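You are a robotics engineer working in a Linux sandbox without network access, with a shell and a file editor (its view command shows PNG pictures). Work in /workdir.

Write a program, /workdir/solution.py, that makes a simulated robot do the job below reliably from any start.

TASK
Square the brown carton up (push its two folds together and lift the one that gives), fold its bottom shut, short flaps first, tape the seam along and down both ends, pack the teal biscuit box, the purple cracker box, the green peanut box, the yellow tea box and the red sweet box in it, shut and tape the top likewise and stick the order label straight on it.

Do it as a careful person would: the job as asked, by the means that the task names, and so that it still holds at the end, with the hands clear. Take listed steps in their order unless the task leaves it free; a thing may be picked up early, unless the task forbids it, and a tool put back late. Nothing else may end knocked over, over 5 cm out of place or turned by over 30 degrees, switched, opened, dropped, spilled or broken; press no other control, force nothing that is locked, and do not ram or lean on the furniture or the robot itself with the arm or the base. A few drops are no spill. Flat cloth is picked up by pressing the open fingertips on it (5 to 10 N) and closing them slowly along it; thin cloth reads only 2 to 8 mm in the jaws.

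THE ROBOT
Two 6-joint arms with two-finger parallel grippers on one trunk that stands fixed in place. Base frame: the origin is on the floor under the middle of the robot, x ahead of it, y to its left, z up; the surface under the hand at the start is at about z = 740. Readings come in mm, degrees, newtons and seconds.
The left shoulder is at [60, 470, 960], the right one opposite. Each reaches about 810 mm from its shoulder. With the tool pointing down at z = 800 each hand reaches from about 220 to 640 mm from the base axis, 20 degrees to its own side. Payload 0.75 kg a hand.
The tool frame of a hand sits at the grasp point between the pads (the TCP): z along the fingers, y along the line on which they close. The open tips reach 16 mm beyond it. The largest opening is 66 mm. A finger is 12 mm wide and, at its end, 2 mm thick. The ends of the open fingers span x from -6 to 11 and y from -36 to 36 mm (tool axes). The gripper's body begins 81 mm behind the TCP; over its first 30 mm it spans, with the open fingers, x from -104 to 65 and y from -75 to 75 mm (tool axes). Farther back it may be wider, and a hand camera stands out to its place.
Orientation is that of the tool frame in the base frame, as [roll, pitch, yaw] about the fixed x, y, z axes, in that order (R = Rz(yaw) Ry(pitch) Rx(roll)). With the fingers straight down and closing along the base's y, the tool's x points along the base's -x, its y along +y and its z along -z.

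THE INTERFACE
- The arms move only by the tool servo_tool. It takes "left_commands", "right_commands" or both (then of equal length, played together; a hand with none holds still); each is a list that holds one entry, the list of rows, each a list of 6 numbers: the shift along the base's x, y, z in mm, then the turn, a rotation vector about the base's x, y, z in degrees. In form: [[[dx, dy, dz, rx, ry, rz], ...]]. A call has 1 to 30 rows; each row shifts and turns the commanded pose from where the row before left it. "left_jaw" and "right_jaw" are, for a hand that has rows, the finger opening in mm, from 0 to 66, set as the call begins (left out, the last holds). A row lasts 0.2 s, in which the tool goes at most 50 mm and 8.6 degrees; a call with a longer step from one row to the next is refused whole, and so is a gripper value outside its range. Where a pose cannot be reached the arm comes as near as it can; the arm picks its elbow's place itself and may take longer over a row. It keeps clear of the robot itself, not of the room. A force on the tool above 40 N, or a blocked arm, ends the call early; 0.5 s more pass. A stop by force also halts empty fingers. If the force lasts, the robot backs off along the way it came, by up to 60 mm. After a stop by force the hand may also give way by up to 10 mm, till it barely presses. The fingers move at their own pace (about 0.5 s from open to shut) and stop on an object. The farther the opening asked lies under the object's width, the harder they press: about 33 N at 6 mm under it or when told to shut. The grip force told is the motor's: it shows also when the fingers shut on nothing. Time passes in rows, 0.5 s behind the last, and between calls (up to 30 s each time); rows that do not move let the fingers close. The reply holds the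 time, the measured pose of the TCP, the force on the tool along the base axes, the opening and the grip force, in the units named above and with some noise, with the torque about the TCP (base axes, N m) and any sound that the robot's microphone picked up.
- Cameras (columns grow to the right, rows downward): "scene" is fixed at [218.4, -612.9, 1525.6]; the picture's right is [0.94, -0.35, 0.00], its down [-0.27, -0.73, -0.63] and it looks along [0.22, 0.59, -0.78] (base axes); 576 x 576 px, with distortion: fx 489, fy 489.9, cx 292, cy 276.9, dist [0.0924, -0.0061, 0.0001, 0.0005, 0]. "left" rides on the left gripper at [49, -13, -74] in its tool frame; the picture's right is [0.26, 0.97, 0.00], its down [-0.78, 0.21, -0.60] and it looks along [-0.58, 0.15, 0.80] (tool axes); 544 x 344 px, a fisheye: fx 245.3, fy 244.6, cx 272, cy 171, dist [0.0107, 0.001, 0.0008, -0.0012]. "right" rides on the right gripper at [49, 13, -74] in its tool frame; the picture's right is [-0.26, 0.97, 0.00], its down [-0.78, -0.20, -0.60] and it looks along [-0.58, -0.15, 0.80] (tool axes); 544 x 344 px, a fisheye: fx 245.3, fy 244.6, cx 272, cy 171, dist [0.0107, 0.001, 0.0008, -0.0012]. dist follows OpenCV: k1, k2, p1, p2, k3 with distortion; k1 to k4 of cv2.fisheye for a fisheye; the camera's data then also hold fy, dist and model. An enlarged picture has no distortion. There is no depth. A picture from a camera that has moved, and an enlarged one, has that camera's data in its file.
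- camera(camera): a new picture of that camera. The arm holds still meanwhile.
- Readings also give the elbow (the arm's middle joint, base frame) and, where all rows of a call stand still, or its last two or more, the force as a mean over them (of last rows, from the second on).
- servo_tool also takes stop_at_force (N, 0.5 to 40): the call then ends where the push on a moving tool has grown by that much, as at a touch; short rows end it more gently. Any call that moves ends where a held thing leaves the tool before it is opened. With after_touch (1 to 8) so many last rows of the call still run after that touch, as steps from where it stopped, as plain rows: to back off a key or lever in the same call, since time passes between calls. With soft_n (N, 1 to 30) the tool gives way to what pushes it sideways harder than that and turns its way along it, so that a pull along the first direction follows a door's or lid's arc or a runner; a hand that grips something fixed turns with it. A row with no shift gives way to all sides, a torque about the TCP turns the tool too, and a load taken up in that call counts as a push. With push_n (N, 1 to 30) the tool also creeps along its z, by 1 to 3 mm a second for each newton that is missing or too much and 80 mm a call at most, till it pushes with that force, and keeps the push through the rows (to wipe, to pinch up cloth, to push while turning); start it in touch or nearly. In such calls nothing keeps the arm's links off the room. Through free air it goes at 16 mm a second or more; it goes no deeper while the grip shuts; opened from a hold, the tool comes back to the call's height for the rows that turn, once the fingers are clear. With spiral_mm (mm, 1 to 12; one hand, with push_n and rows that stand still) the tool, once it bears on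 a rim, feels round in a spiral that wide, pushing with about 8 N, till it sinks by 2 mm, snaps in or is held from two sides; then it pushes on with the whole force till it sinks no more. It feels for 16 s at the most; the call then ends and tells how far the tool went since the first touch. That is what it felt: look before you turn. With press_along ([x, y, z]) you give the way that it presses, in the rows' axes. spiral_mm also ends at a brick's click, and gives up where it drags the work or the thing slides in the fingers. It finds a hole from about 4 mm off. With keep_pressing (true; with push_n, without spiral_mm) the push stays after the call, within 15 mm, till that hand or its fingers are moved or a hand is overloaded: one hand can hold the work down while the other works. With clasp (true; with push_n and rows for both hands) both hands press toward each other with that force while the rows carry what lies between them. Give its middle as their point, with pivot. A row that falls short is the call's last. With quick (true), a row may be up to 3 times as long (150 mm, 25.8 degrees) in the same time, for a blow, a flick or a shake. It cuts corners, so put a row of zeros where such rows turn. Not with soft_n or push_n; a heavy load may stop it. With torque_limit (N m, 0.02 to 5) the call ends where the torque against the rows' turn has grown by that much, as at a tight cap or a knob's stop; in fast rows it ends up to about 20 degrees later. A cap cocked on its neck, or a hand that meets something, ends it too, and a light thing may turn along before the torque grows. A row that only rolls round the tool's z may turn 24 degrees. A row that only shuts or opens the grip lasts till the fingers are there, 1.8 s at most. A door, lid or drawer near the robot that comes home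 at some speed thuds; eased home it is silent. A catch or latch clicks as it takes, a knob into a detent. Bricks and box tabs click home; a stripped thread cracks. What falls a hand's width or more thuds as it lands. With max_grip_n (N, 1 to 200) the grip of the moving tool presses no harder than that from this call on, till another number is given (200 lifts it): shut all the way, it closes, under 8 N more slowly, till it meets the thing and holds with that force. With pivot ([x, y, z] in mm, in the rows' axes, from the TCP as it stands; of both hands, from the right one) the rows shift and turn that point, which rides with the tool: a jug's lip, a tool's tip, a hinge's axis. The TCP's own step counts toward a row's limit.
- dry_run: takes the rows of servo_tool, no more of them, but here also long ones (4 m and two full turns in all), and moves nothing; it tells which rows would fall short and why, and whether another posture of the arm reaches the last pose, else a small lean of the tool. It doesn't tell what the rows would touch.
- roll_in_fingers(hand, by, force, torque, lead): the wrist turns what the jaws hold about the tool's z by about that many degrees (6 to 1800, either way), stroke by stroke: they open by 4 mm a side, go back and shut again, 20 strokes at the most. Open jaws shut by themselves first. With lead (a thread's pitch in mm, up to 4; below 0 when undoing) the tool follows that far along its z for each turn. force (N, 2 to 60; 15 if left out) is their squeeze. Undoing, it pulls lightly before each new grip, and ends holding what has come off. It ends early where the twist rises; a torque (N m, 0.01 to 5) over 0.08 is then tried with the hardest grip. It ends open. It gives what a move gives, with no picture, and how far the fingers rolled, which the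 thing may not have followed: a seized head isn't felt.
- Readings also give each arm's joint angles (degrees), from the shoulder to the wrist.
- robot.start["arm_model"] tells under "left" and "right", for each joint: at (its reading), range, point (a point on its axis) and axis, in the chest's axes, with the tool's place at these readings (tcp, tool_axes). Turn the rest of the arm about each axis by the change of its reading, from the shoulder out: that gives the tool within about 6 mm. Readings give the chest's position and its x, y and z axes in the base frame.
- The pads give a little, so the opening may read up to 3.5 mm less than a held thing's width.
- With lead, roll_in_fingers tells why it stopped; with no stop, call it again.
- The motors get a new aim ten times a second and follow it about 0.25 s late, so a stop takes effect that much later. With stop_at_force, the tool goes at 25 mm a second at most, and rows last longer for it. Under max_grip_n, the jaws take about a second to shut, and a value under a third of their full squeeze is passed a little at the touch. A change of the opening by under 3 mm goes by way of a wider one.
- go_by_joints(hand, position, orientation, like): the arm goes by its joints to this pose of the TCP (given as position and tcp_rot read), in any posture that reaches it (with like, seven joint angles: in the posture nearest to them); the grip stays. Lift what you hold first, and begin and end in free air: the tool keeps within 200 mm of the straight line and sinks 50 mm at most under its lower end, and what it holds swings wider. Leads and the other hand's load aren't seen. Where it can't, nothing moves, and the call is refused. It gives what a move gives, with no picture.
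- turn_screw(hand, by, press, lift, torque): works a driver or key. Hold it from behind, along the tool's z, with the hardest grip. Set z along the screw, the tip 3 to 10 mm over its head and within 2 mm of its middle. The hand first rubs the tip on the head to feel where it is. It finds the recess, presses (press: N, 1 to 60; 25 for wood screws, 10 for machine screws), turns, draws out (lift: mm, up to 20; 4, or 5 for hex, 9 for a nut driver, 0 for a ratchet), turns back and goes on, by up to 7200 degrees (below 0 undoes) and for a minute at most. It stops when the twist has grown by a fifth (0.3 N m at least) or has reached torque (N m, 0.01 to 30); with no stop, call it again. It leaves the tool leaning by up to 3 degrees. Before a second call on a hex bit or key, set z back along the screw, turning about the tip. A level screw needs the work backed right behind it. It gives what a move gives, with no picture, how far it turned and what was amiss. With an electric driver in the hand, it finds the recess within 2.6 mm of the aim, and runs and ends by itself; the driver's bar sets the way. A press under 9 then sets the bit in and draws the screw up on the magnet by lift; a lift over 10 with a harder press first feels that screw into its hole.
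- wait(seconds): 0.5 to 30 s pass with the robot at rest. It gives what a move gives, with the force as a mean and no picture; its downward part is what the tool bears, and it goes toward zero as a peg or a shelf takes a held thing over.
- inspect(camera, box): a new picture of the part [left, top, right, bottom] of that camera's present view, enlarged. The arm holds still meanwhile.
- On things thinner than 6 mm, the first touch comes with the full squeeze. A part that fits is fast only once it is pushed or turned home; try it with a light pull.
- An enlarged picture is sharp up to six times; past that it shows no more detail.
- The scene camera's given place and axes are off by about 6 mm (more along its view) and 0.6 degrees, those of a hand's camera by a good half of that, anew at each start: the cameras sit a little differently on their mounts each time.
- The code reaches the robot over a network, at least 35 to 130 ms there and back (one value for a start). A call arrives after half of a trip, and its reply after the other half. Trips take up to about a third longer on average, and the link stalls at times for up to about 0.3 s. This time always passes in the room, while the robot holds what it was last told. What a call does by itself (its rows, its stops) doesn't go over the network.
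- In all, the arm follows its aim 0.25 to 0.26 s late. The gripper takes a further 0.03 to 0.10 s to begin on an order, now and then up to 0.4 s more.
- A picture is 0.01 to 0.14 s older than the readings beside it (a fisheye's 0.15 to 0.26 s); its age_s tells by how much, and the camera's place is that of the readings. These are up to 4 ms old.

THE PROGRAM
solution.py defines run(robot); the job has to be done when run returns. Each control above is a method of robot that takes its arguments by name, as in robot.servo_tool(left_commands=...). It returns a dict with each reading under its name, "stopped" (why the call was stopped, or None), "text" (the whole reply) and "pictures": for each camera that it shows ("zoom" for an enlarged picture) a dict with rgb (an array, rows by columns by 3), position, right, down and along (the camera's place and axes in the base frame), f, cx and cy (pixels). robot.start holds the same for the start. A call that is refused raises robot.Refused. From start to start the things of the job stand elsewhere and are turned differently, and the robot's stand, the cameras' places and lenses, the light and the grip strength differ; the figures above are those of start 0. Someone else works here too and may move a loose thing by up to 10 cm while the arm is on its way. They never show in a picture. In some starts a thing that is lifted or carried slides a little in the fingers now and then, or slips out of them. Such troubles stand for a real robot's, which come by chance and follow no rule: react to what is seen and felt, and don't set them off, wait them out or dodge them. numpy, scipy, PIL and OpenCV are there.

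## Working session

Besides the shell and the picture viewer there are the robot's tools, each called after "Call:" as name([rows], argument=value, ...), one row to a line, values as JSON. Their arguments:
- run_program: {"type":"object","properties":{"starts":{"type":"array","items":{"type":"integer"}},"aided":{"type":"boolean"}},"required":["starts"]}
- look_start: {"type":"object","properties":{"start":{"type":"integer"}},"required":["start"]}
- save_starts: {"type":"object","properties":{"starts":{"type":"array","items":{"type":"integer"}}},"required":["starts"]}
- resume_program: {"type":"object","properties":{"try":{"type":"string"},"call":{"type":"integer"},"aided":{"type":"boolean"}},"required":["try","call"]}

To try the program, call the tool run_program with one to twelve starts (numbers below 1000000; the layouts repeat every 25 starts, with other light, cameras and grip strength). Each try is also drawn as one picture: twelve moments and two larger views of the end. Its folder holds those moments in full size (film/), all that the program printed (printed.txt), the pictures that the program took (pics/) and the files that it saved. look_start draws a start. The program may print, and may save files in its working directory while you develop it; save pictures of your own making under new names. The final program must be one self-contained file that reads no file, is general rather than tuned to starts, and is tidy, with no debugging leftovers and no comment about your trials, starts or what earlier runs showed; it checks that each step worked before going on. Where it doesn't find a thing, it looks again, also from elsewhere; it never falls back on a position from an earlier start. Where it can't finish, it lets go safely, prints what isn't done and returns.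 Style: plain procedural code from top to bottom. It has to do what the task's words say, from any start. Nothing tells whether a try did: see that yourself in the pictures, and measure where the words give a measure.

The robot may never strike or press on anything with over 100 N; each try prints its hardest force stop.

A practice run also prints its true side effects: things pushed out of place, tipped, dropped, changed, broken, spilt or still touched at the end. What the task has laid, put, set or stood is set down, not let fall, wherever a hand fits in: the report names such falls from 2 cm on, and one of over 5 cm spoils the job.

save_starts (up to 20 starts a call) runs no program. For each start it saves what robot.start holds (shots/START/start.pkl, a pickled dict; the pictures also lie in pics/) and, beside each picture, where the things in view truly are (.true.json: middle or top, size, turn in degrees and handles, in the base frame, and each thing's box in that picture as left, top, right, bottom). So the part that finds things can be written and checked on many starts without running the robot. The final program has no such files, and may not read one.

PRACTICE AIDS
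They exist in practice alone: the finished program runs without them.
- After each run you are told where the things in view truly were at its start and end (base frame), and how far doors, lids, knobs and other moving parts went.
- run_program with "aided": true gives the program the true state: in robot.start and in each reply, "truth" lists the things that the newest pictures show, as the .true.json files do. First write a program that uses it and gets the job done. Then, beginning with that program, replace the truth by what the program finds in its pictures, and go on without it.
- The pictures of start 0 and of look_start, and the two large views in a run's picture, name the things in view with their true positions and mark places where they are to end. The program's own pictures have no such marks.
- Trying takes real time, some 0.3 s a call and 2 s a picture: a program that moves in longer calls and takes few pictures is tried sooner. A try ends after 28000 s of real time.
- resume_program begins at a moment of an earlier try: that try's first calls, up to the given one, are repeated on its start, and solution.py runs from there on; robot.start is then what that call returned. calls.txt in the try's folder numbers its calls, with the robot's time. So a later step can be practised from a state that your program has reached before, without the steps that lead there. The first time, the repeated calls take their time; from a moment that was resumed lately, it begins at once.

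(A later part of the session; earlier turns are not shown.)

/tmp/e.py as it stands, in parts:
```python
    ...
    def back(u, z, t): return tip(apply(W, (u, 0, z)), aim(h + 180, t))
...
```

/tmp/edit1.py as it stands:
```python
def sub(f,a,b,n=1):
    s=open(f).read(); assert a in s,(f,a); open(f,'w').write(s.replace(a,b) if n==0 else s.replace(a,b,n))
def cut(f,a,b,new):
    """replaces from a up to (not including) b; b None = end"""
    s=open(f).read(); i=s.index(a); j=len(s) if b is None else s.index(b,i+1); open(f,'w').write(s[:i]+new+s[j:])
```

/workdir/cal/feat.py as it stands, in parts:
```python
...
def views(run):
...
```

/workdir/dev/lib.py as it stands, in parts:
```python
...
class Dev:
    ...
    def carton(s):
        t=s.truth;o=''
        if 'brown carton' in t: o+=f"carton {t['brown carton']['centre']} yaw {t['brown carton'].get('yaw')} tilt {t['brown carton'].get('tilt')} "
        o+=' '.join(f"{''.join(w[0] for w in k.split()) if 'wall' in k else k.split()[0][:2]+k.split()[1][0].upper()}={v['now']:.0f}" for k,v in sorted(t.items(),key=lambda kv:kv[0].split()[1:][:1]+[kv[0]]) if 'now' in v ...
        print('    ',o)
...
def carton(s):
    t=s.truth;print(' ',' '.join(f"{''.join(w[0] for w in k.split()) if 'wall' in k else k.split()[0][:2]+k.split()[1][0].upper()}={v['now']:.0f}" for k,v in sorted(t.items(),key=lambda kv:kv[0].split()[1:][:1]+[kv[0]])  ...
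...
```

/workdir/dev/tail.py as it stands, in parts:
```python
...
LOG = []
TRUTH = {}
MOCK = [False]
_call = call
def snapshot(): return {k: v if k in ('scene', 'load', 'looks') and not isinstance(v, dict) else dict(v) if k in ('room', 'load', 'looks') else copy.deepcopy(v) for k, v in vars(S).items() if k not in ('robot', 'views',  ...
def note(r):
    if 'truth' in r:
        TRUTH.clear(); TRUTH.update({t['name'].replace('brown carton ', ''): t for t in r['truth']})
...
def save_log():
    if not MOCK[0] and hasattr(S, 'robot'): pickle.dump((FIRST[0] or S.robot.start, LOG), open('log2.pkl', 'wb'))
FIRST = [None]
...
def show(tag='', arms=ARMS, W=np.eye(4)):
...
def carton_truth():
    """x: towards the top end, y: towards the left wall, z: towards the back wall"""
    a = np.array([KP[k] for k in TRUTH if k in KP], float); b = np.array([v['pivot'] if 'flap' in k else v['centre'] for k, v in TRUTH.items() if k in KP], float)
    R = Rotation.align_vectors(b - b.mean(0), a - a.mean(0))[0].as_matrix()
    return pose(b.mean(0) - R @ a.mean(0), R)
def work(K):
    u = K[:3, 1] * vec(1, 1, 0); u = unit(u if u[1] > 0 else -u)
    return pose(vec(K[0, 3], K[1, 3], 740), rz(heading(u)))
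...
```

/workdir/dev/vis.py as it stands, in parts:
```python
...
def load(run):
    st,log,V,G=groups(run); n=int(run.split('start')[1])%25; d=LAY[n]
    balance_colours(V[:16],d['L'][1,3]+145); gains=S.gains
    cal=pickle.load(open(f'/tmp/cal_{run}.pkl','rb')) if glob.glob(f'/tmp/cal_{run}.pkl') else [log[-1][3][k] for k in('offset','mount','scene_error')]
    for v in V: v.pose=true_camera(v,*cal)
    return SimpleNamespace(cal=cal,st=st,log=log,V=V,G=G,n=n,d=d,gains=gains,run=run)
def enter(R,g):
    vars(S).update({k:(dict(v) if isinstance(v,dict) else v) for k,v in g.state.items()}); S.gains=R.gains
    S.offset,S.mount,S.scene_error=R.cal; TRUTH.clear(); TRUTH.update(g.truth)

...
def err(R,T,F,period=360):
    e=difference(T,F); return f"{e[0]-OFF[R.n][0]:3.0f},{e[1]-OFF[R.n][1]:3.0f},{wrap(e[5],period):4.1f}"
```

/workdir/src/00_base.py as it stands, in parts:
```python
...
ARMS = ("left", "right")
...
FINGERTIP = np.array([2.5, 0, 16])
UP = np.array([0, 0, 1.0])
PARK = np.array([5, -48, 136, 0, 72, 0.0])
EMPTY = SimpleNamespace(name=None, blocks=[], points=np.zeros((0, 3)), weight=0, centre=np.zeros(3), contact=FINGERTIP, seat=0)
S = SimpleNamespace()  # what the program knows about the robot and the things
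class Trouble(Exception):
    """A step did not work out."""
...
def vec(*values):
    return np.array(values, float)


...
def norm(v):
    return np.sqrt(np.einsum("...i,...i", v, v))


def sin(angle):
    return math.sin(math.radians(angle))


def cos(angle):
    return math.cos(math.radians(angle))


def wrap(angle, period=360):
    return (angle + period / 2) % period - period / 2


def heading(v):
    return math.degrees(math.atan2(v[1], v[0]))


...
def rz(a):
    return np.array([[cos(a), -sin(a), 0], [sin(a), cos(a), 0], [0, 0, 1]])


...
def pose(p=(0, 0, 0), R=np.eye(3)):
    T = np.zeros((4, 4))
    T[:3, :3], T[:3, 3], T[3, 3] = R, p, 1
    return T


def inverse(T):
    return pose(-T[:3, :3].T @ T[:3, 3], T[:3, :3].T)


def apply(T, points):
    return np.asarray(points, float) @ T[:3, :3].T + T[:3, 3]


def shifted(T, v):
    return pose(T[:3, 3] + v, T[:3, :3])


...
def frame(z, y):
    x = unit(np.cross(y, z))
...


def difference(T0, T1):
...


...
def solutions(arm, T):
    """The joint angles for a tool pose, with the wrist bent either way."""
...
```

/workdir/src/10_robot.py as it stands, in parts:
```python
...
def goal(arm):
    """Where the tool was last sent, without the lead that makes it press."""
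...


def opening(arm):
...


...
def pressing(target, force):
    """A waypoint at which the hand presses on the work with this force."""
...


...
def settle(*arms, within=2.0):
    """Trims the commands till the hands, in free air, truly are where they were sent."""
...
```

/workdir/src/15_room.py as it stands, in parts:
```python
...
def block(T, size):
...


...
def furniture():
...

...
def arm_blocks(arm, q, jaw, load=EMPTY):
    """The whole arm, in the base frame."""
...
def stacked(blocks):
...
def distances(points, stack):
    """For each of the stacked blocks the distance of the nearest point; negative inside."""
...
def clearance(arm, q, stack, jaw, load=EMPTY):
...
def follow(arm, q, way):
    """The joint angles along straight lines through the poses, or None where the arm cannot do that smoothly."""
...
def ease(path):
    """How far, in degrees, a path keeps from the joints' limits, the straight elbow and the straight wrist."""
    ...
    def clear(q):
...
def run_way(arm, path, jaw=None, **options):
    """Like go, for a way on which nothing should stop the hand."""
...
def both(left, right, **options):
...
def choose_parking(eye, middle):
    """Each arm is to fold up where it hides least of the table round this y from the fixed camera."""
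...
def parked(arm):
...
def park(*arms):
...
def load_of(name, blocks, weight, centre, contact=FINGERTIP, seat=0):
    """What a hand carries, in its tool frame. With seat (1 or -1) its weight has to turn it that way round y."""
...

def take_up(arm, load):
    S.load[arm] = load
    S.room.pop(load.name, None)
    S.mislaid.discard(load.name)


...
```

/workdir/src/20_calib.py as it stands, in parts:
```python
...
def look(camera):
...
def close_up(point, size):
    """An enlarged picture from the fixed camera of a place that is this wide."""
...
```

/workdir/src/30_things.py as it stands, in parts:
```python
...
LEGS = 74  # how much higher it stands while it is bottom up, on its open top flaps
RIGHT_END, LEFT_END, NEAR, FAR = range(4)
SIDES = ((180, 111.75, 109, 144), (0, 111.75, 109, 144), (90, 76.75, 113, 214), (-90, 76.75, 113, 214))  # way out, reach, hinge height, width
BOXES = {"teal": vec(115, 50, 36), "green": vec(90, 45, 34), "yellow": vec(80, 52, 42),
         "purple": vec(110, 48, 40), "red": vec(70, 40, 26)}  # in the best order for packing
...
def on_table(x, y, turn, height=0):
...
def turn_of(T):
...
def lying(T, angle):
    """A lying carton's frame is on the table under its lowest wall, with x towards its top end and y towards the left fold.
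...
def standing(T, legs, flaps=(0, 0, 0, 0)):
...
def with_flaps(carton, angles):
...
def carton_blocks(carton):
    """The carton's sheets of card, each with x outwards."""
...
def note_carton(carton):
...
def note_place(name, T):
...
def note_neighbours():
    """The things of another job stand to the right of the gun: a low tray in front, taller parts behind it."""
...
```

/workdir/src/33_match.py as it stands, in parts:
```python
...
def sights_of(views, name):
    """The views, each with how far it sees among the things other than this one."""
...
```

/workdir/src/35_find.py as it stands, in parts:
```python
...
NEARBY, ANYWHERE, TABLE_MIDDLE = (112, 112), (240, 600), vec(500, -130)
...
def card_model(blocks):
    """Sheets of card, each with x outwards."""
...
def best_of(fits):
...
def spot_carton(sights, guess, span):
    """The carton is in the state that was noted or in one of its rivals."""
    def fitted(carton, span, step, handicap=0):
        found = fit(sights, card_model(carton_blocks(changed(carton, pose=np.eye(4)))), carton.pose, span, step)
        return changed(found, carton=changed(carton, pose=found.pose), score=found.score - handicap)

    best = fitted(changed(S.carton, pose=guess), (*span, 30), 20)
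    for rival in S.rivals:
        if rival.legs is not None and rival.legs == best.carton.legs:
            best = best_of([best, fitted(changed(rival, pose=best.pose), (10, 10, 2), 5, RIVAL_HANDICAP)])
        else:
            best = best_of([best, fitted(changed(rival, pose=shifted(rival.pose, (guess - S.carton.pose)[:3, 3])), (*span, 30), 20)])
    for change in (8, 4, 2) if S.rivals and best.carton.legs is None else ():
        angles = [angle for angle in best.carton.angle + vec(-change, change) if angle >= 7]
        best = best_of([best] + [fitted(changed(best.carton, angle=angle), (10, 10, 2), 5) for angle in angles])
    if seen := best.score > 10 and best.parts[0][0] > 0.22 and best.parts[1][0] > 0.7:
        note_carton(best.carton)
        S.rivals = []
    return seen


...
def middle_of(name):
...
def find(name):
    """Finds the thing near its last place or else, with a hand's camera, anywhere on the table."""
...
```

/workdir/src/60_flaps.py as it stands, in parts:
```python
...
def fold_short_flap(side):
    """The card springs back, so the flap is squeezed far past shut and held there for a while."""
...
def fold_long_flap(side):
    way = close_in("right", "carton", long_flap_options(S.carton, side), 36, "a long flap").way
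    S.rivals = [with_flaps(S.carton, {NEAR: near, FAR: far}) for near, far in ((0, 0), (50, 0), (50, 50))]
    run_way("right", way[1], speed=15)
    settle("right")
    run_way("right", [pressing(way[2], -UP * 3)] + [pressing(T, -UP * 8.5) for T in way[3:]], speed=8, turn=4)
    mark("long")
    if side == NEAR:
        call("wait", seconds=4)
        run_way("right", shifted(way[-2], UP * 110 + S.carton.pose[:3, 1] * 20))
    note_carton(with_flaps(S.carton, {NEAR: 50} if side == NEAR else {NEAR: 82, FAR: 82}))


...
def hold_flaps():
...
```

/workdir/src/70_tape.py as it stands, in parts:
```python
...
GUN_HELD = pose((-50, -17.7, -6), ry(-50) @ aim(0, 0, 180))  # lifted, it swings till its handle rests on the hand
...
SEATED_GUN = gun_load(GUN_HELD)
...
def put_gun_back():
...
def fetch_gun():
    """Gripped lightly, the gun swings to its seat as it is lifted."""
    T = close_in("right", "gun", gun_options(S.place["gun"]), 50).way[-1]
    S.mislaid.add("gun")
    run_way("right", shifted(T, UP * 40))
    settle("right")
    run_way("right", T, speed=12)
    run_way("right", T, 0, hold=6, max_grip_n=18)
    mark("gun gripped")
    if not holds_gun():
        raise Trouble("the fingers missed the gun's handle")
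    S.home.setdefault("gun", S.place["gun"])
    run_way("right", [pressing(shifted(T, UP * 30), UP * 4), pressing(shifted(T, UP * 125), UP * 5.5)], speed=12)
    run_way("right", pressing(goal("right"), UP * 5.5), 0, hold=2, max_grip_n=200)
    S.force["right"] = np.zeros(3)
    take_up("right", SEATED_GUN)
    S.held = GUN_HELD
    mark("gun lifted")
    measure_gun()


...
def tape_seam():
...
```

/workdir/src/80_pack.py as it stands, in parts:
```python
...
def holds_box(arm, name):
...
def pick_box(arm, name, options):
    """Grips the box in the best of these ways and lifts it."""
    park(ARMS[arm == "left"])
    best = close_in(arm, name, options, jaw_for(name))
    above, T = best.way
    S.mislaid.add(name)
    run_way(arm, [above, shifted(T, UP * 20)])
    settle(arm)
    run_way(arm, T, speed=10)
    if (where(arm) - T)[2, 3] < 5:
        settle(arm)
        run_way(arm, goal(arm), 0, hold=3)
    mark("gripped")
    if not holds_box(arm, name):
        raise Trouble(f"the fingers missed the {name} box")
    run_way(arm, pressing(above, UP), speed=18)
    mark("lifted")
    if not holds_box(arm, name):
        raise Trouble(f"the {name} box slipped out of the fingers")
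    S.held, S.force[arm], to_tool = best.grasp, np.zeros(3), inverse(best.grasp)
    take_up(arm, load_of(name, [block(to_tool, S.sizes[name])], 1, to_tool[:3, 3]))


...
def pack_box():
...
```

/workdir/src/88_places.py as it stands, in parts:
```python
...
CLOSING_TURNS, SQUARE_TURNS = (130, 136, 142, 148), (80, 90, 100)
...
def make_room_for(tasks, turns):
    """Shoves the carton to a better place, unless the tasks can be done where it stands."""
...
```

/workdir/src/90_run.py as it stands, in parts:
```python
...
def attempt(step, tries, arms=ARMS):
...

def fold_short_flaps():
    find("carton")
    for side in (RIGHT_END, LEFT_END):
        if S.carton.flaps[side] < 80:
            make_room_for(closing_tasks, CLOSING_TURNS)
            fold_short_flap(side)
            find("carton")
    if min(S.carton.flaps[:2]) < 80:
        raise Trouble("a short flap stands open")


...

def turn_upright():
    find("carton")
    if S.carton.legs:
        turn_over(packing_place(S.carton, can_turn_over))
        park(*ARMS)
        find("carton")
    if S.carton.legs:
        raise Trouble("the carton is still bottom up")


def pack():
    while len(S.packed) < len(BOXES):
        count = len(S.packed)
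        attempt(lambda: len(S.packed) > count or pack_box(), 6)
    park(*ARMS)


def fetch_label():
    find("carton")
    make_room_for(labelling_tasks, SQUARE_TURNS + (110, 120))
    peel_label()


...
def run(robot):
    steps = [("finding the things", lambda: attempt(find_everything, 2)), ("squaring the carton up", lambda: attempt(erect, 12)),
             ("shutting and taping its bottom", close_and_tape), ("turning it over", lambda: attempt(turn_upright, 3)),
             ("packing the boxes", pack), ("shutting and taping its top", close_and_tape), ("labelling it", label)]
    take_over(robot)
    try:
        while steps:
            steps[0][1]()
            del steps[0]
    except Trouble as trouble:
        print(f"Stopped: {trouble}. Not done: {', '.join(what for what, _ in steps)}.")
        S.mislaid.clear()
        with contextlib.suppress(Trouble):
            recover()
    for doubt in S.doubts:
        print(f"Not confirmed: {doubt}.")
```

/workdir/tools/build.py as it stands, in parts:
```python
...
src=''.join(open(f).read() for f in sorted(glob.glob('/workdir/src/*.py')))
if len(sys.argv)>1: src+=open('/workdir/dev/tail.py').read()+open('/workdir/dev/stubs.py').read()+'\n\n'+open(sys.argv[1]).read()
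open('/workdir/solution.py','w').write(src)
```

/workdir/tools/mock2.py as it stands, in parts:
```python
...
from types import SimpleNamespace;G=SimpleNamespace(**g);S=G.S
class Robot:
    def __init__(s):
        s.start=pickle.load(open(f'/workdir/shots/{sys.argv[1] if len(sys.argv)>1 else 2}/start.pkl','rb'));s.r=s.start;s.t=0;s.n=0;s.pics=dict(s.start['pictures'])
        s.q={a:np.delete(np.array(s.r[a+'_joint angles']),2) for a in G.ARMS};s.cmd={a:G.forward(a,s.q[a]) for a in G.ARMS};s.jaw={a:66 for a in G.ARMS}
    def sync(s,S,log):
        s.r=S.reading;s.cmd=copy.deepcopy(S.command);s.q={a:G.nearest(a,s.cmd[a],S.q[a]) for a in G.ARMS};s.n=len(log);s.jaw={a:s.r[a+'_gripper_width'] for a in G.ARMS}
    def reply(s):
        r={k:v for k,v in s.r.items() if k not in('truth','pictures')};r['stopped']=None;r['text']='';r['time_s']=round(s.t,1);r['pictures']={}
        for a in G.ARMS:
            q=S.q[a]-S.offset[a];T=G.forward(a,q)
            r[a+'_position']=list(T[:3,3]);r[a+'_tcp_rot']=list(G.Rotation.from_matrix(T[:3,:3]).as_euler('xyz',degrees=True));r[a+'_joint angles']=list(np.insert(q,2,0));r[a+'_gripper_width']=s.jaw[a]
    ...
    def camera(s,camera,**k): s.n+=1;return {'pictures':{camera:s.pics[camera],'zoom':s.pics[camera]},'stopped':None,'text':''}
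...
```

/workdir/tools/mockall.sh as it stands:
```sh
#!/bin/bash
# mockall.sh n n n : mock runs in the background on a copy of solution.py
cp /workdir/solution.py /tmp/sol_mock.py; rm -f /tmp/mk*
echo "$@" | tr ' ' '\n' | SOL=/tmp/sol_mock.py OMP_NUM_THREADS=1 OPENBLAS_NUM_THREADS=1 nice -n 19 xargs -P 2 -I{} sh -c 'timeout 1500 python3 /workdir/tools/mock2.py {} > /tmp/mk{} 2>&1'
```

```bash
cd /workdir && python3 - <<'E'
exec(open('/tmp/edit1.py').read())
f='src/70_tape.py'
sub(f,'''    S.home.setdefault("gun", S.place["gun"])
    run_way("right", [pressing(shifted(T, UP * 30), UP * 4), pressing(shifted(T, UP * 125), UP * 5.5)], speed=12)
    run_way("right", pressing(goal("right"), UP * 5.5), 0, hold=2, max_grip_n=200)
    S.force["right"] = np.zeros(3)
    take_up("right", SEATED_GUN)
    S.held = GUN_HELD
''','''    S.home.setdefault("gun", S.place["gun"])
    take_up("right", SEATED_GUN, GUN_HELD)
    run_way("right", shifted(T, UP * 125), speed=12)
    run_way("right", goal("right"), 0, hold=2, max_grip_n=200)
''')
sub('src/15_room.py','''def take_up(arm, load):
    S.load[arm] = load
''','''def take_up(arm, load, held):
    """The hand carries a thing from the table, with the tool in this pose in the thing's frame."""
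    S.load[arm], S.held = load, held
''')
f='src/80_pack.py'
sub(f,'''    run_way(arm, pressing(above, UP), speed=18)
    mark("lifted")
    if not holds_box(arm, name):
        raise Trouble(f"the {name} box slipped out of the fingers")
    S.held, S.force[arm], to_tool = best.grasp, np.zeros(3), inverse(best.grasp)
    take_up(arm, load_of(name, [block(to_tool, S.sizes[name])], 1, to_tool[:3, 3]))
''','''    to_tool = inverse(best.grasp)
    take_up(arm, load_of(name, [block(to_tool, S.sizes[name])], 1, to_tool[:3, 3]), best.grasp)
    run_way(arm, above, speed=18)
    mark("lifted")
    if not holds_box(arm, name):
        raise Trouble(f"the {name} box slipped in the fingers")
''')
f='src/35_find.py'
sub(f,'''    for rival in S.rivals:
''','''    folded = S.carton.legs is not None and S.carton.flaps[FAR] > 0
    for rival in S.rivals + [with_flaps(S.carton, {NEAR: angle, FAR: angle}) for angle in (SPRUNG_BACK, 90) if folded]:
''')
sub(f,'''"""The carton is in the state that was noted or in one of its rivals."""''','''"""The carton is in the state that was noted or in one of its rivals. Folded long flaps may have sprung back."""''')
sub('src/30_things.py',"RIGHT_END, LEFT_END, NEAR, FAR = range(4)\n","RIGHT_END, LEFT_END, NEAR, FAR = range(4)\nSPRUNG_BACK = 52  # the angle at which a long flap rests once it has been folded\n")
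f='src/60_flaps.py'
sub(f,'''    S.rivals = [with_flaps(S.carton, {NEAR: near, FAR: far}) for near, far in ((0, 0), (50, 0), (50, 50))]
''','''    S.rivals = [S.carton, with_flaps(S.carton, {side: SPRUNG_BACK})]
''')
sub(f,"{NEAR: 50} if side == NEAR else","{NEAR: SPRUNG_BACK} if side == NEAR else")
f='src/90_run.py'
cut(f,'def fold_short_flaps','def turn_upright','''def fold_flaps():
    """Folds the short flaps, then the long ones, which the left hand goes on holding."""
    find("carton")
    if min(S.carton.flaps[:2]) < 80:
        make_room_for(closing_tasks, CLOSING_TURNS)
    for side in (RIGHT_END, LEFT_END) * 2:
        if S.carton.flaps[side] < 80:
            fold_short_flap(side)
            find("carton")
    if min(S.carton.flaps[:2]) == 0:
        raise Trouble("a short flap stands open")
    make_room_for(taping_tasks, CLOSING_TURNS)
    fold_long_flap(NEAR)
    find("carton")
    if S.carton.flaps[NEAR] == 0:
        note_carton(with_flaps(S.carton, {RIGHT_END: 70, LEFT_END: 70}))
        raise Trouble("the short flaps are in the way of the long ones")
    fold_long_flap(FAR)
    find("carton")
    hold_flaps()
    find("carton")
    if min(S.carton.flaps[2:]) < 80:
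        raise Trouble("a long flap stands open")


def seal():
    """Shuts the flaps and tapes them. Tells where tape is missing afterwards."""
    attempt(fold_flaps, 5)
    attempt(fetch_gun, 4, ["right"])
    tape_seam()
    put_gun_back()
    park(*ARMS)
    find("carton")
    if min(S.carton.flaps[2:]) < 80:
        raise Trouble("the tape does not hold the flaps")
    return bare_places()


def close_and_tape():
    if attempt(seal, 3):
        S.doubts += [f"no tape was seen on the {place}" for place in attempt(seal, 2)]


''')
cut(f,'def pack():','def fetch_label','''def pack():
    while len(S.packed) < len(BOXES):
        pack_box()
    park(*ARMS)


''')
sub(f,'("packing the boxes", pack), ("shutting and taping its top", close_and_tape), ("labelling it", label)]','("packing the boxes", lambda: attempt(pack, 14)), ("shutting and taping its top", close_and_tape), ("labelling it", label)]')
open('dev/stubs.py','w').write('''

# ======== dev helpers
def felt(arm): return np.array(S.reading[arm + "_contact_force"], float)
def mark(tag):
    if MOCK[0]: return
    show(tag, [a for a in ARMS if not parked(a)], S.carton.pose if 'carton' in vars(S) else np.eye(4))
    if MARK: MARK[0](tag)
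MARK = []
def true_carton():
    K = carton_truth()
    if abs(K[2, 0]) < 0.7 or any(abs(v['now'] - 90) > 35 for k, v in TRUTH.items() if k == 'back wall'): return true_tube()
    W = work(K); legs = LEGS if K[2, 0] < 0 else 0; end = 'bottom' if legs else 'top'; c = standing(W, legs)
    for k, v in TRUTH.items():
        if end + ' flap' in k:
            p = apply(inverse(W), v['pivot']); c.flaps[(LEFT_END if p[0] > 0 else RIGHT_END) if abs(p[0]) > abs(p[1]) else (NEAR if p[1] > 0 else FAR)] = round(v['now'])
    return c
def true_place(name):
    t = next((v for k, v in TRUTH.items() if (k.startswith(name) and k.endswith('box')) or (name in ('gun', 'label') and k.endswith(name))), None)
    return t and pose(t['centre'], rz(t['yaw'] + 90 * (name == 'label')))
def bshow():
    if MOCK[0] or not TRUTH: return
    W = S.carton.pose
    print('   boxes', ' '.join(f"{k.split()[0]} {apply(inverse(W), v['centre']).round().astype(int)} y{wrap(v['yaw'] - turn_of(W) - 90, 180):.0f} t{v['tilt']}" for k, v in TRUTH.items() if k.endswith('box') and norm(apply(inverse(W), v['centre'])[:2]) < 130))
def mock_width(arm):
    p = apply(goal(arm), FINGERTIP)
    if S.load[arm].name in (*BOXES, 'gun'): return opening(arm)
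    for name, blocks in S.room.items():
        if (name in BOXES or name == 'gun') and distances(p[None], stacked(blocks)).min() < -3: return 22 if name == 'gun' else BOXES[name][1] - 2
    return 0
def why(arm, options, jaw, ignore=(), load=EMPTY, n=6):
    other = ARMS[arm == 'left']; room = {**S.room, other: arm_blocks(other, S.q[other], opening(other))}; out = []
    for k, o in enumerate(options):
        best = None
        for q in solutions(arm, o.way[0]):
            path = follow(arm, q, o.way)
            if path and (best is None or ease(path) > ease(best)): best = path
        if best is None:
            out.append((-99, f'{k}: no path; reachable ' + ''.join('y' if solutions(arm, T) else 'n' for T in o.way))); continue
        P = np.array(best); c = {name: min(clearance(arm, q, stacked(b), jaw, load) for q in best) for name, b in room.items() if name not in ignore}
        out.append((min(ease(best), 8) + min(8, *c.values()), f"{k}: ease {ease(best):.0f} q {P.min(0).round().astype(int)}..{P.max(0).round().astype(int)} " + ' '.join(f'{a} {b:.0f}' for a, b in c.items() if b < 16)))
    for e, t in sorted(out, key=lambda x: -x[0])[:n]: print('   ', t)
_approach = approach
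def approach(arm, options, jaw, what, ignore=(), least=3):
    try: return _approach(arm, options, jaw, what, ignore, least)
    except Trouble as e:
        if 'cannot get at' in str(e): why(arm, options, jaw, ignore, S.load[arm])
        raise
def true_tube():
    walls = {k: v for k, v in TRUTH.items() if k.endswith('wall')}
    k, b = next(iter(walls.items())); ax = vec(*b['axis']); yaw = heading(ax if ax[0] > 0 else -ax)
    angle = 180 - b['now'] if k == 'back wall' else b['now']
    if 'brown carton' in TRUTH: return lying(on_table(*TRUTH['brown carton']['centre'][:2], TRUTH['brown carton']['yaw'] + 90), angle)
    y = {'back wall': -150 * cos(angle), 'left wall': 110 - 75 * cos(angle) + 1.75 * sin(angle), 'right wall': -110 - 75 * cos(angle) - 1.75 * sin(angle)}[k]
    return lying(on_table(*b['centre'][:2], yaw) @ pose((0, -y, 0)), angle)
def layout_room(n):
    d = pickle.load(open('/workdir/dev/layouts.pkl', 'rb'))[n % 25]
    S.room, S.place, S.sizes, S.packed, S.rivals, S.mislaid, S.home, S.doubts = furniture(), {}, dict(BOXES), [], [], set(), {}, []
    for k, T in d['boxes'].items(): note_place(k, T)
    note_place('label', d['L']); note_place('gun', d['G']); note_neighbours(); note_carton(lying(d['F'], 2))
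    S.leftmost = max(S.place[k][1, 3] for k in BOXES) + 10; S.middle = d['L'][1, 3] + 145
    return d
def idle(n):
    S.offset, S.mount, S.trim, S.slack = ({arm: np.zeros(6) for arm in ARMS} for _ in range(4)); S.scene_error = np.zeros(6); S.random = np.random.default_rng(0)
    S.load = dict.fromkeys(ARMS, EMPTY); S.q = {a: PARK.copy() for a in ARMS}; S.parking = dict(S.q); S.reading = {a + '_gripper_width': 66 for a in ARMS}
    return layout_room(n)
''')
open('exp/full.py','w').write('''import traceback, time, os
IS_MOCK = os.getcwd() == '/tmp'
OUT = open(f'/tmp/mm{sys.argv[1]}' if IS_MOCK else 'marks.txt', 'w')
CAP = 1400
_print = print
def print(*a, **k):
    _print(*a, **k, file=OUT, flush=True)
    if str(a[0]).startswith(('Trying', 'Stopped', 'Not conf')): _print(f'[{len(LOG)} t{S.reading["time_s"]:.0f} {STAGE[0]}]', *a)
class Cap(Exception): pass
_call2 = call
def call(name, **kw):
    r = _call2(name, **kw)
    if r.get('time_s', 0) > CAP and not CAPPED: CAPPED.append(1); raise Cap()
    return r
CAPPED = []
def tagged(tag):
    if not MOCK[0]: LOG[-1][3]['tag'] = tag
def state(c): return f"{c.pose[:2, 3].round()} h{turn_of(c.pose):.0f} " + (f'angle {c.angle:.0f}' if c.legs is None else f'legs {c.legs} {[round(a) for a in c.flaps]}')
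if IS_MOCK:
    def find_everything():
        layout_room(int(sys.argv[1])); S.scene = look('scene'); choose_parking(S.scene.pose[:3, 3], S.middle); both(*S.parking.values())
    def spot(name, views, span=NEARBY):
        if name == 'carton': S.rivals = []
        return span != (14, 14)
    def views_of(point, size): S.robot.t += 1.2; return []
    def measure_gun(): S.robot.t += 1.2
    def bare_places(): return []
    def lies_in_carton(name, views): return True
    def label_is_straight(): return True
    def touch_down(t): return dict.fromkeys(t, 0)
    FD = [400]
    def finger_distance():
        FD[0] -= 3
        return FD[0]
else:
    _spot, _fit, _measure_gun, _tape_shows, _colour_area, _calibrate = spot, fit, measure_gun, tape_shows, colour_area, calibrate
    FITS = []
    def fit(*a, **k):
        r = _fit(*a, **k); FITS.append(r); return r
    def calibrate(views):
        b = _calibrate(views); print('inliers', np.bincount(b.view[b.errors < 1.2])); return b
    def spot(name, views, span=NEARBY):
        FITS.clear(); t0 = time.process_time(); before = S.place[name]; r = _spot(name, views, span); tagged(name); b = best_of(FITS)
        o = f"  <{len(LOG)}> {name} {''.join(v.camera[0] for v in views[:4])} {'ok' if r else 'NO'} {[round(f.score) for f in FITS]} {' '.join(f'{p[0]:.2f}/{p[1]:.1f}' for p in b.parts)} "
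        o += state(S.carton) if name == 'carton' else f"{S.place[name][:2, 3].round()} h{turn_of(S.place[name]):.0f}" + (' SIDE' if name in BOXES and S.sizes[name][2] != BOXES[name][2] else '')
        d = difference(before, S.place[name]); o += f' moved {d[0]:.0f},{d[1]:.0f},{d[5]:.0f}'
        try:
            c = true_carton() if name == 'carton' else None; T = c.pose if c else true_place(name); d = difference(T, S.place[name])
            o += f' err {d[0]:.0f},{d[1]:.0f},{wrap(d[5], 180):.1f}' + (' TRUE' + state(c).split(']', 1)[1] if c else '')
        except Exception: pass
        print(o, f'{time.process_time() - t0:.1f}s'); return r
    def measure_gun():
        try: _measure_gun()
        finally: tagged('held gun'); b = FITS[-1]; print(f'  <{len(LOG)}> held gun', round(b.score), b.parts, S.held[:3, 3], 'beta', round(heading((-S.held[2, 2], S.held[0, 2]))))
    def tape_shows(view, face, start, end):
        r = _tape_shows(view, face, start, end); print('     tape', view.camera, face[:3, 3].round(), r and round(r, 2)); return r
    def colour_area(view, kind, T, half):
        r = _colour_area(view, kind, T, half); print('     area', view.camera, kind, round(r)); return r
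    _lis = label_is_straight
    def label_is_straight():
        r = _lis(); b = FITS[-1]; print('label', r, b.score, b.parts, apply(inverse(S.carton.pose), b.pose[:3, 3]), round(turn_of(b.pose) - turn_of(S.carton.pose), 1)); return r
def logged(name):
    f = globals()[name]
    def g(*a, **k):
        print(f'== {name} {[x for x in a if isinstance(x, (str, int))]} call {len(LOG)} t {S.reading["time_s"]:.0f} cpu {time.process_time():.0f}')
        STAGE[0] = name
        r = f(*a, **k)
        if name.endswith('place'): print('   ->', r[:2, 3], round(turn_of(r)))
        return r
    globals()[name] = g
STAGE = ['']
for name in ('square_up clear_left_fold drag_tube stand_up best_place fold_short_flap fold_long_flap hold_flaps fetch_gun tape_seam put_gun_back turn_over slide_carton '
             'pack_box pick_box put_box pull_nearer peel_label lay_label smooth_label recover peer').split(): logged(name)
def guarded(f, *a):
    try: f(*a); _print('end', S.reading['time_s'], 'cpu', round(time.process_time()), 'in', STAGE[0])
    except Exception as e:
        traceback.print_exc(file=OUT); _print('FAILED in', STAGE[0], 'call', len(LOG), 't', S.reading['time_s'], repr(e))
    if not MOCK[0]: close_up(middle_of('carton'), 480)
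_run = run
def run(robot):
    if not MOCK[0]: note(robot.start)
    guarded(_run, robot)
''')
f='dev/tail.py'
cut(f,'def snapshot','def note(r)','''def snapshot(): return {k: v if k in ('scene', 'random') else dict(v) if k in ('room', 'load') else copy.deepcopy(v) for k, v in vars(S).items() if k != 'robot'}
''')
sub('tools/mock2.py',"class Robot:\n","class Robot:\n    Refused=KeyError\n")
sub('dev/tail.py',"    if not MOCK[0] and hasattr(S, 'robot'): pickle","    if hasattr(S, 'scene'):\n        for e in LOG:\n            if 'scene' in e[3]: e[3]['scene'].maps = {}\n    if not MOCK[0] and hasattr(S, 'robot'): pickle")
E
python3 tools/build.py exp/full.py && cd /tmp && time OMP_NUM_THREADS=1 OPENBLAS_NUM_THREADS=1 timeout 500 python3 /workdir/tools/mock2.py 24 | tail -8; grep -v "^   call" /tmp/mm24 | tail -70
```

```text
!! call 184 right margin 40 q5 13 jump 33 [  19.1   14.5  137.8 -108.8   14.   -70.7] [ 431.  -389.8  805.7]
[186 t493 fetch_gun] Trying again: the fingers missed the gun's handle.
!! call 191 right margin 40 q5 13 jump 33 [  19.1   14.5  137.8 -108.8   14.   -70.7] [ 431.  -389.8  805.7]
[193 t513 fetch_gun] Trying again: the fingers missed the gun's handle.
!! call 198 right margin 40 q5 13 jump 33 [  19.1   14.5  137.8 -108.8   14.   -70.7] [ 431.  -389.8  805.7]
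[200 t533 fetch_gun] Stopped: the fingers missed the gun's handle. Not done: shutting and taping its bottom, turning it over, packing the boxes, shutting and taping its top, labelling it.
end 549.4 cpu 27 in recover
mock ok, time 549 calls 206
== clear_left_fold [] call 4 t 3 cpu 14
== pick_box ['left', 'teal'] call 4 t 3 cpu 14
== put_box ['left', 'teal'] call 9 t 14 cpu 14
== square_up [] call 15 t 24 cpu 15
== best_place [] call 40 t 79 cpu 17
   -> [395. -50.] 148
== stand_up [] call 40 t 79 cpu 21
== fold_short_flap [0] call 49 t 104 cpu 22
== fold_short_flap [1] call 57 t 134 cpu 23
== fold_long_flap [2] call 65 t 161 cpu 23
== fold_long_flap [3] call 72 t 179 cpu 23
== hold_flaps [] call 77 t 190 cpu 23
== fetch_gun [] call 81 t 201 cpu 23
Trying again: the fingers missed the gun's handle.
== recover [] call 85 t 213 cpu 23
== fetch_gun [] call 88 t 222 cpu 23
Trying again: the fingers missed the gun's handle.
== recover [] call 92 t 233 cpu 24
== fetch_gun [] call 95 t 242 cpu 24
Trying again: the fingers missed the gun's handle.
== recover [] call 99 t 253 cpu 24
== fetch_gun [] call 102 t 262 cpu 24
Trying again: the fingers missed the gun's handle.
== recover [] call 106 t 273 cpu 24
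== fold_long_flap [2] call 112 t 290 cpu 24
== fold_long_flap [3] call 119 t 309 cpu 25
== hold_flaps [] call 124 t 320 cpu 25
== fetch_gun [] call 128 t 331 cpu 25
Trying again: the fingers missed the gun's handle.
== recover [] call 132 t 343 cpu 25
== fetch_gun [] call 135 t 352 cpu 25
Trying again: the fingers missed the gun's handle.
== recover [] call 139 t 363 cpu 25
== fetch_gun [] call 142 t 372 cpu 25
Trying again: the fingers missed the gun's handle.
== recover [] call 146 t 383 cpu 25
== fetch_gun [] call 149 t 392 cpu 26
Trying again: the fingers missed the gun's handle.
== recover [] call 153 t 403 cpu 26
== fold_long_flap [2] call 159 t 420 cpu 26
== fold_long_flap [3] call 166 t 439 cpu 26
== hold_flaps [] call 171 t 450 cpu 26
== fetch_gun [] call 175 t 461 cpu 26
Trying again: the fingers missed the gun's handle.
== recover [] call 179 t 473 cpu 26
== fetch_gun [] call 182 t 481 cpu 27
Trying again: the fingers missed the gun's handle.
== recover [] call 186 t 493 cpu 27
== fetch_gun [] call 189 t 501 cpu 27
Trying again: the fingers missed the gun's handle.
== recover [] call 193 t 513 cpu 27
== fetch_gun [] call 196 t 521 cpu 27
Stopped: the fingers missed the gun's handle. Not done: shutting and taping its bottom, turning it over, packing the boxes, shutting and taping its top, labelling it.
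== recover [] call 200 t 533 cpu 27
real	0m27.668s
user	0m27.280s
sys	0m0.265s
```

```bash
cd /workdir && python3 - <<'E'
exec(open('/tmp/edit1.py').read())
sub('dev/stubs.py',"    p = apply(goal(arm), FINGERTIP)\n    if S.load","    p = apply(goal(arm), (0, 0, 6))\n    if S.load")
sub('src/70_tape.py','''    run_way("right", shifted(T, UP * 40))
    settle("right")
    run_way("right", T, speed=12)''','''    run_way("right", shifted(T, UP * 40), speed=20)
    settle("right")
    run_way("right", T, speed=12)''')
sub('dev/vis.py',"    S.offset,S.mount,S.scene_error=R.cal;","""    if 'boxes' in g.state: old_state(g.state)
    S.offset,S.mount,S.scene_error=R.cal;""")
open('dev/vis.py','a').write('''
def old_state(st):
    S.place={**st['boxes'],'gun':st['gun'],'label':st['label']}; S.rivals=[]; S.mislaid=set(); S.room['label']=S.room.pop('feeder')
    note_carton(st['carton'] if 'carton' in st else lying(st['tube'].pose,st['tube'].angle))
    S.load={a:SimpleNamespace(**{'name':None if not l.blocks else 'gun' if l.weight>4 else 'x',**vars(l)}) for a,l in st['load'].items()}
''')
E
python3 tools/build.py exp/full.py && (tools/mockall.sh 7 14 8 20 15 18 0 6 11 23 3 4 1 9 12 13 19 22 24 2 5 10 16 17 21 > /dev/null 2>&1 &) ; cat > /tmp/e2.py <<'E'
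import sys; sys.path.insert(0,'/workdir/dev')
from vis import *
# rival discrimination on logged pictures
for run in ['078_start24','078_start2','078_start15','078_start9','078_start3','078_start6','078_start11','077_start6','077_start24']:
    R=load(run); last=None
    for g in R.G:
        if g.tag!='carton': continue
        enter(R,g)
        try: c=true_carton()
        except Exception: continue
        if c.legs is None: continue
        key=(tuple(a//15 for a in c.flaps),c.legs,''.join(v.camera[0] for v in g.views))
        if key==last: continue
        last=key
        sights=sights_of(g.views,'carton')
        def sc(flaps,T,span=(10,10,2),step=5): return fit(sights,card_model(carton_blocks(standing(np.eye(4),c.legs,flaps))),T,span,step)
        q=[90 if a>70 else 52 if a>30 else 0 for a in c.flaps]
        t0=time.time(); b=sc(q,c.pose,(112,112,30),20); t1=time.time()-t0; o=''
        if q[2]==0:
            for side in (0,1):
                o+=f' s{side}:'+','.join(f"{sc([a if k==side else x for k,x in enumerate(q)],b.pose).score-b.score:.0f}" for a in (0,45,90))
        if q[0]==90==q[1]:
            o+=' long:'+','.join(f"{sc(q[:2]+list(a),b.pose).score-b.score:.0f}" for a in ((0,0),(52,0),(52,52),(90,90)))
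        other=fit(sights,card_model(carton_blocks(standing(np.eye(4),74-c.legs,[0]*4 if c.legs else [90]*4))),c.pose,(112,112,30),20).score
        print(run[4:],g.n,key[2],c.legs,c.flaps,f'{b.score:.0f}',' '.join(f'{p[0]:.2f}' for p in b.parts),err(R,c.pose,b.pose,180),o,f'other {other:.0f} {t1:.1f}s',flush=True)
E
cd dev && timeout 560 python3 /tmp/e2.py
```

```text
start24 123 rs 74 [0, 0, 0, 0] 54 0.34 0.83  -1, -2,-2.6  s0:1,-23,-21 s1:1,-0,3 other 8 0.5s
start24 149 rs 74 [96, 0, 0, 0] 90 0.50 0.93  -1,  0,-0.8  s0:-11,-7,0 s1:0,-2,-6 other 56 0.5s
start24 162 rs 74 [96, 97, 0, 0] 105 0.47 0.91  -2, -0,-1.5  s0:-23,-14,0 s1:-17,-18,0 long:0,-25,-49,-69 other 51 0.4s
start24 180 s 74 [96, 97, 52, 0] 90 0.48 0.92  -2, -1,-1.3  long:-12,0,-12,-33 other 53 0.3s
start24 188 rs 74 [96, 96, 75, 83] 41 0.34 0.92  -3, -2,-1.5  long:1,13,20,0 other 29 0.5s
start24 206 ls 74 [96, 96, 90, 90] 71 0.48 0.85   4, -2, 1.3  long:-59,-63,-70,4 other 29 0.4s
start24 255 rs 74 [96, 96, 90, 90] 118 0.42 0.86  -2, -1,-1.3  long:-28,-36,-32,0 other 92 0.4s
start24 283 rs 0 [0, 0, 1, 1] 92 0.47 0.90  -2,  2,-1.3  s0:0,-18,-20 s1:0,-8,-11 other 50 0.4s
start24 347 lrs 0 [0, 0, 1, 1] 164 0.51 0.93  -2,  2,-1.3  s0:0,-18,-21 s1:0,-7,-13 other 112 0.6s
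start24 368 rs 0 [0, 0, 1, 1] 117 0.52 0.91  -2,  2,-1.3  s0:0,-21,-21 s1:0,-9,-12 other 57 0.4s
start24 442 rs 0 [0, 0, -1, 1] 98 0.48 0.90  -3,  2,-1.8  s0:0,-18,-21 s1:0,-9,-10 other 73 0.4s
start24 483 rs 0 [92, 0, -1, 1] 82 0.49 0.97  -2, -2, 0.8  s0:-4,-8,0 s1:0,-3,-7 other 11 0.5s
start24 495 rs 0 [92, 86, -1, 1] 101 0.47 0.94  -1,  1, 1.3  s0:-12,-11,0 s1:-11,-7,0 long:0,-35,-56,-66 other -4 0.5s
start24 515 s 0 [92, 86, 52, 1] 88 0.51 0.93  -3,  0, 0.0  long:-8,0,-6,-30 other 10 0.3s
start24 523 rs 0 [92, 89, 74, 80] 54 0.39 0.91  -3,  0, 0.0  long:13,9,13,0 other 22 0.4s
start24 542 ls 0 [0, 91, 90, 90] 47 0.45 0.89  -0, -1,-0.8  other 22 0.4s
start24 593 rs 0 [92, 92, 90, 90] 120 0.43 0.93  -2, -0, 0.5  long:-10,-18,-9,0 other -12 0.4s
start24 640 ls 0 [92, 0, 90, 90] 102 0.47 0.94   0, -0,-0.5  other 21 0.4s
start2 89 s 74 [0, 0, 0, 0] 88 0.45 0.97  -3,  0,-0.5  s0:0,-7,-10 s1:0,-18,-20 other 42 0.3s
start2 103 rs 74 [93, 0, 0, 1] 94 0.43 0.96  -1, -1, 0.0  s0:-8,-4,3 s1:3,-9,-12 other 42 0.5s
start2 118 rs 74 [92, 96, 0, 1] 94 0.44 0.98  -1,  0,-0.3  s0:-13,-11,0 s1:-4,-5,0 long:0,-13,-44,-26 other 50 0.5s
start2 136 s 74 [92, 96, 52, 1] 84 0.44 0.98   0, -2, 0.5  long:-13,-1,-16,-10 other 42 0.3s
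start2 145 rs 74 [92, 95, 74, 81] 50 0.34 0.97  -1,  1, 0.0  long:-10,1,17,0 other 35 0.5s
start2 165 ls 74 [92, 95, 90, 90] 137 0.53 0.95  -2,  1, 0.0  long:-70,-73,-78,0 other 63 0.5s
start2 209 s 74 [92, 0, 90, 0] 82 0.42 0.96   3, -3,-0.3  other 59 0.3s
start2 239 s 0 [0, 0, 0, 0] 67 0.41 1.00  -1,  1, 0.0  s0:0,-13,-13 s1:0,-12,-14 other 61 0.3s
start15 89 rs 74 [0, 0, 0, 0] 118 0.43 0.85   1, -2, 0.3  s0:0,-15,-8 s1:0,-8,-6 other 46 0.5s
start15 106 rs 74 [93, 0, 0, 0] 91 0.47 0.93   1, -2,-0.5  s0:2,-1,0 s1:0,-5,-3 other 61 0.4s
start15 121 rs 74 [93, 94, 0, 0] 105 0.48 0.91   1, -2,-0.8  s0:-13,-10,0 s1:-13,-12,0 long:0,-5,-41,-70 other 60 0.5s
start15 140 s 74 [94, 94, 51, 0] 100 0.52 0.93   1, -2,-0.8  long:-23,0,-19,-56 other 61 0.3s
start15 147 rs 74 [93, 93, 68, 74] 74 0.46 0.96  -0, -4,-0.5  long:-23,-7,-2,-37 other 42 0.5s
start15 169 ls 74 [93, 93, 90, 90] 39 0.40 0.75   1, -2, 0.3  long:-22,-21,-21,0 other 36 0.5s
start15 219 rs 74 [93, 93, 90, 90] 169 0.51 0.87   1, -1,-0.8  long:-69,-63,-63,0 other 137 0.5s
start9 115 rs 74 [0, 0, 0, 0] 125 0.50 0.90  -4,  1,-0.8  s0:0,-28,-27 s1:0,-11,-9 other 81 0.5s
start3 134 rs 74 [0, 0, 0, -1] 189 0.54 0.94   1,  3,-0.5  s0:0,-31,-31 s1:0,-19,-18 other 94 0.4s
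start3 150 s 74 [92, 0, 0, -1] 120 0.54 0.96   1,  3,-0.5  s0:-6,-1,0 s1:0,-16,-15 other 55 0.3s
start6 88 rs 74 [0, 1, 0, 0] 114 0.48 0.75   2, -4,-1.0  s0:3,7,8 s1:3,-1,5 other 86 0.5s
start6 104 rs 74 [91, 1, 0, 0] 49 0.49 0.87   2,  3,-0.5  s0:-19,-9,0 s1:0,-4,-1 other 30 0.5s
start6 119 rs 74 [90, 94, 0, 0] 96 0.48 0.95   1,  2,-1.5  s0:-35,-24,0 s1:-21,-18,0 long:0,-38,-52,-57 other 38 0.4s
start6 137 s 74 [91, 94, 52, 0] 33 0.49 0.91  -3,  2, 1.8  long:-5,1,-0,-6 other 30 0.3s
start6 144 rs 74 [90, 94, 69, 75] 28 0.39 0.87   0,  1,-1.8  long:-6,-1,-5,-13 other 25 0.4s
start11 86 s 74 [0, 0, -2, 0] 70 0.40 0.97   2,  2, 0.3  s0:15,10,7 s1:15,11,12 other 68 0.3s
start6 108 rs 74 [0, 0, 0, 0] 129 0.49 0.93   2, -5,-3.4  s0:0,-11,-10 s1:0,-18,-13 other 102 0.5s
start6 122 rs 74 [91, 0, 0, 0] 61 0.53 0.91   3,  1,-1.0  s0:-20,-6,0 s1:0,-9,-5 other 40 0.5s
start6 137 rs 74 [90, 94, 0, 0] 99 0.48 0.94  -0, -3,-1.8  s0:-33,-23,0 s1:-22,-19,0 long:0,-33,-48,-50 other 58 0.5s
start6 153 s 74 [91, 93, 51, 0] 38 0.41 0.87   7,  1,-3.9  long:1,0,2,-1 other 49 0.3s
start6 158 rs 74 [91, 93, 71, 76] 18 0.31 1.00 -59,-61,-4.4  long:3,2,1,5 other 42 0.5s
start6 176 ls 74 [91, 93, 90, 90] 113 0.48 0.92  -1, -1, 0.3  long:-82,-78,-75,0 other 49 0.5s
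start6 212 rs 74 [90, 93, 43, 53] 128 0.53 0.94   0, -3, 0.0  long:-51,-28,0,-36 other 71 0.4s
start6 227 rs 0 [0, 0, -1, 0] 45 0.32 0.96  10,  6,-0.8  s0:0,-25,-22 s1:0,-6,-1 other -6 0.4s
start6 255 s 0 [0, 0, -1, 1] 41 0.34 1.00   9,  6,-2.1  s0:0,-19,-18 s1:0,-6,-5 other 14 0.3s
start24 105 s 74 [0, 0, -1, 0] 105 0.57 0.93   0,  1,-0.3  s0:0,-23,-22 s1:0,-12,-10 other 49 0.3s
start24 129 rs 74 [95, 0, -1, -1] 88 0.49 0.95  -1,  1,-1.0  s0:-18,-11,0 s1:0,-2,-5 other 54 0.5s
start24 144 rs 74 [95, 95, -1, -1] 111 0.47 0.92  -1,  0,-1.3  s0:-22,-9,0 s1:-24,-17,0 long:0,-31,-57,-76 other 52 0.4s
start24 161 s 74 [95, 95, 52, -1] 93 0.48 0.93  -2, -0,-1.5  long:-11,0,-11,-33 other 59 0.3s
start24 166 rs 74 [95, 95, 75, 83] 43 0.35 0.93  -2, -2,-1.5  long:-3,10,18,0 other 23 0.4s
start24 184 ls 74 [97, 95, 90, 91] 78 0.49 0.87   0, -0, 0.3  long:-76,-78,-84,0 other 35 0.4s
start24 218 s 74 [99, 0, 90, 0] 22 0.37 0.72  -3,  2, 1.5  other 49 0.3s
```

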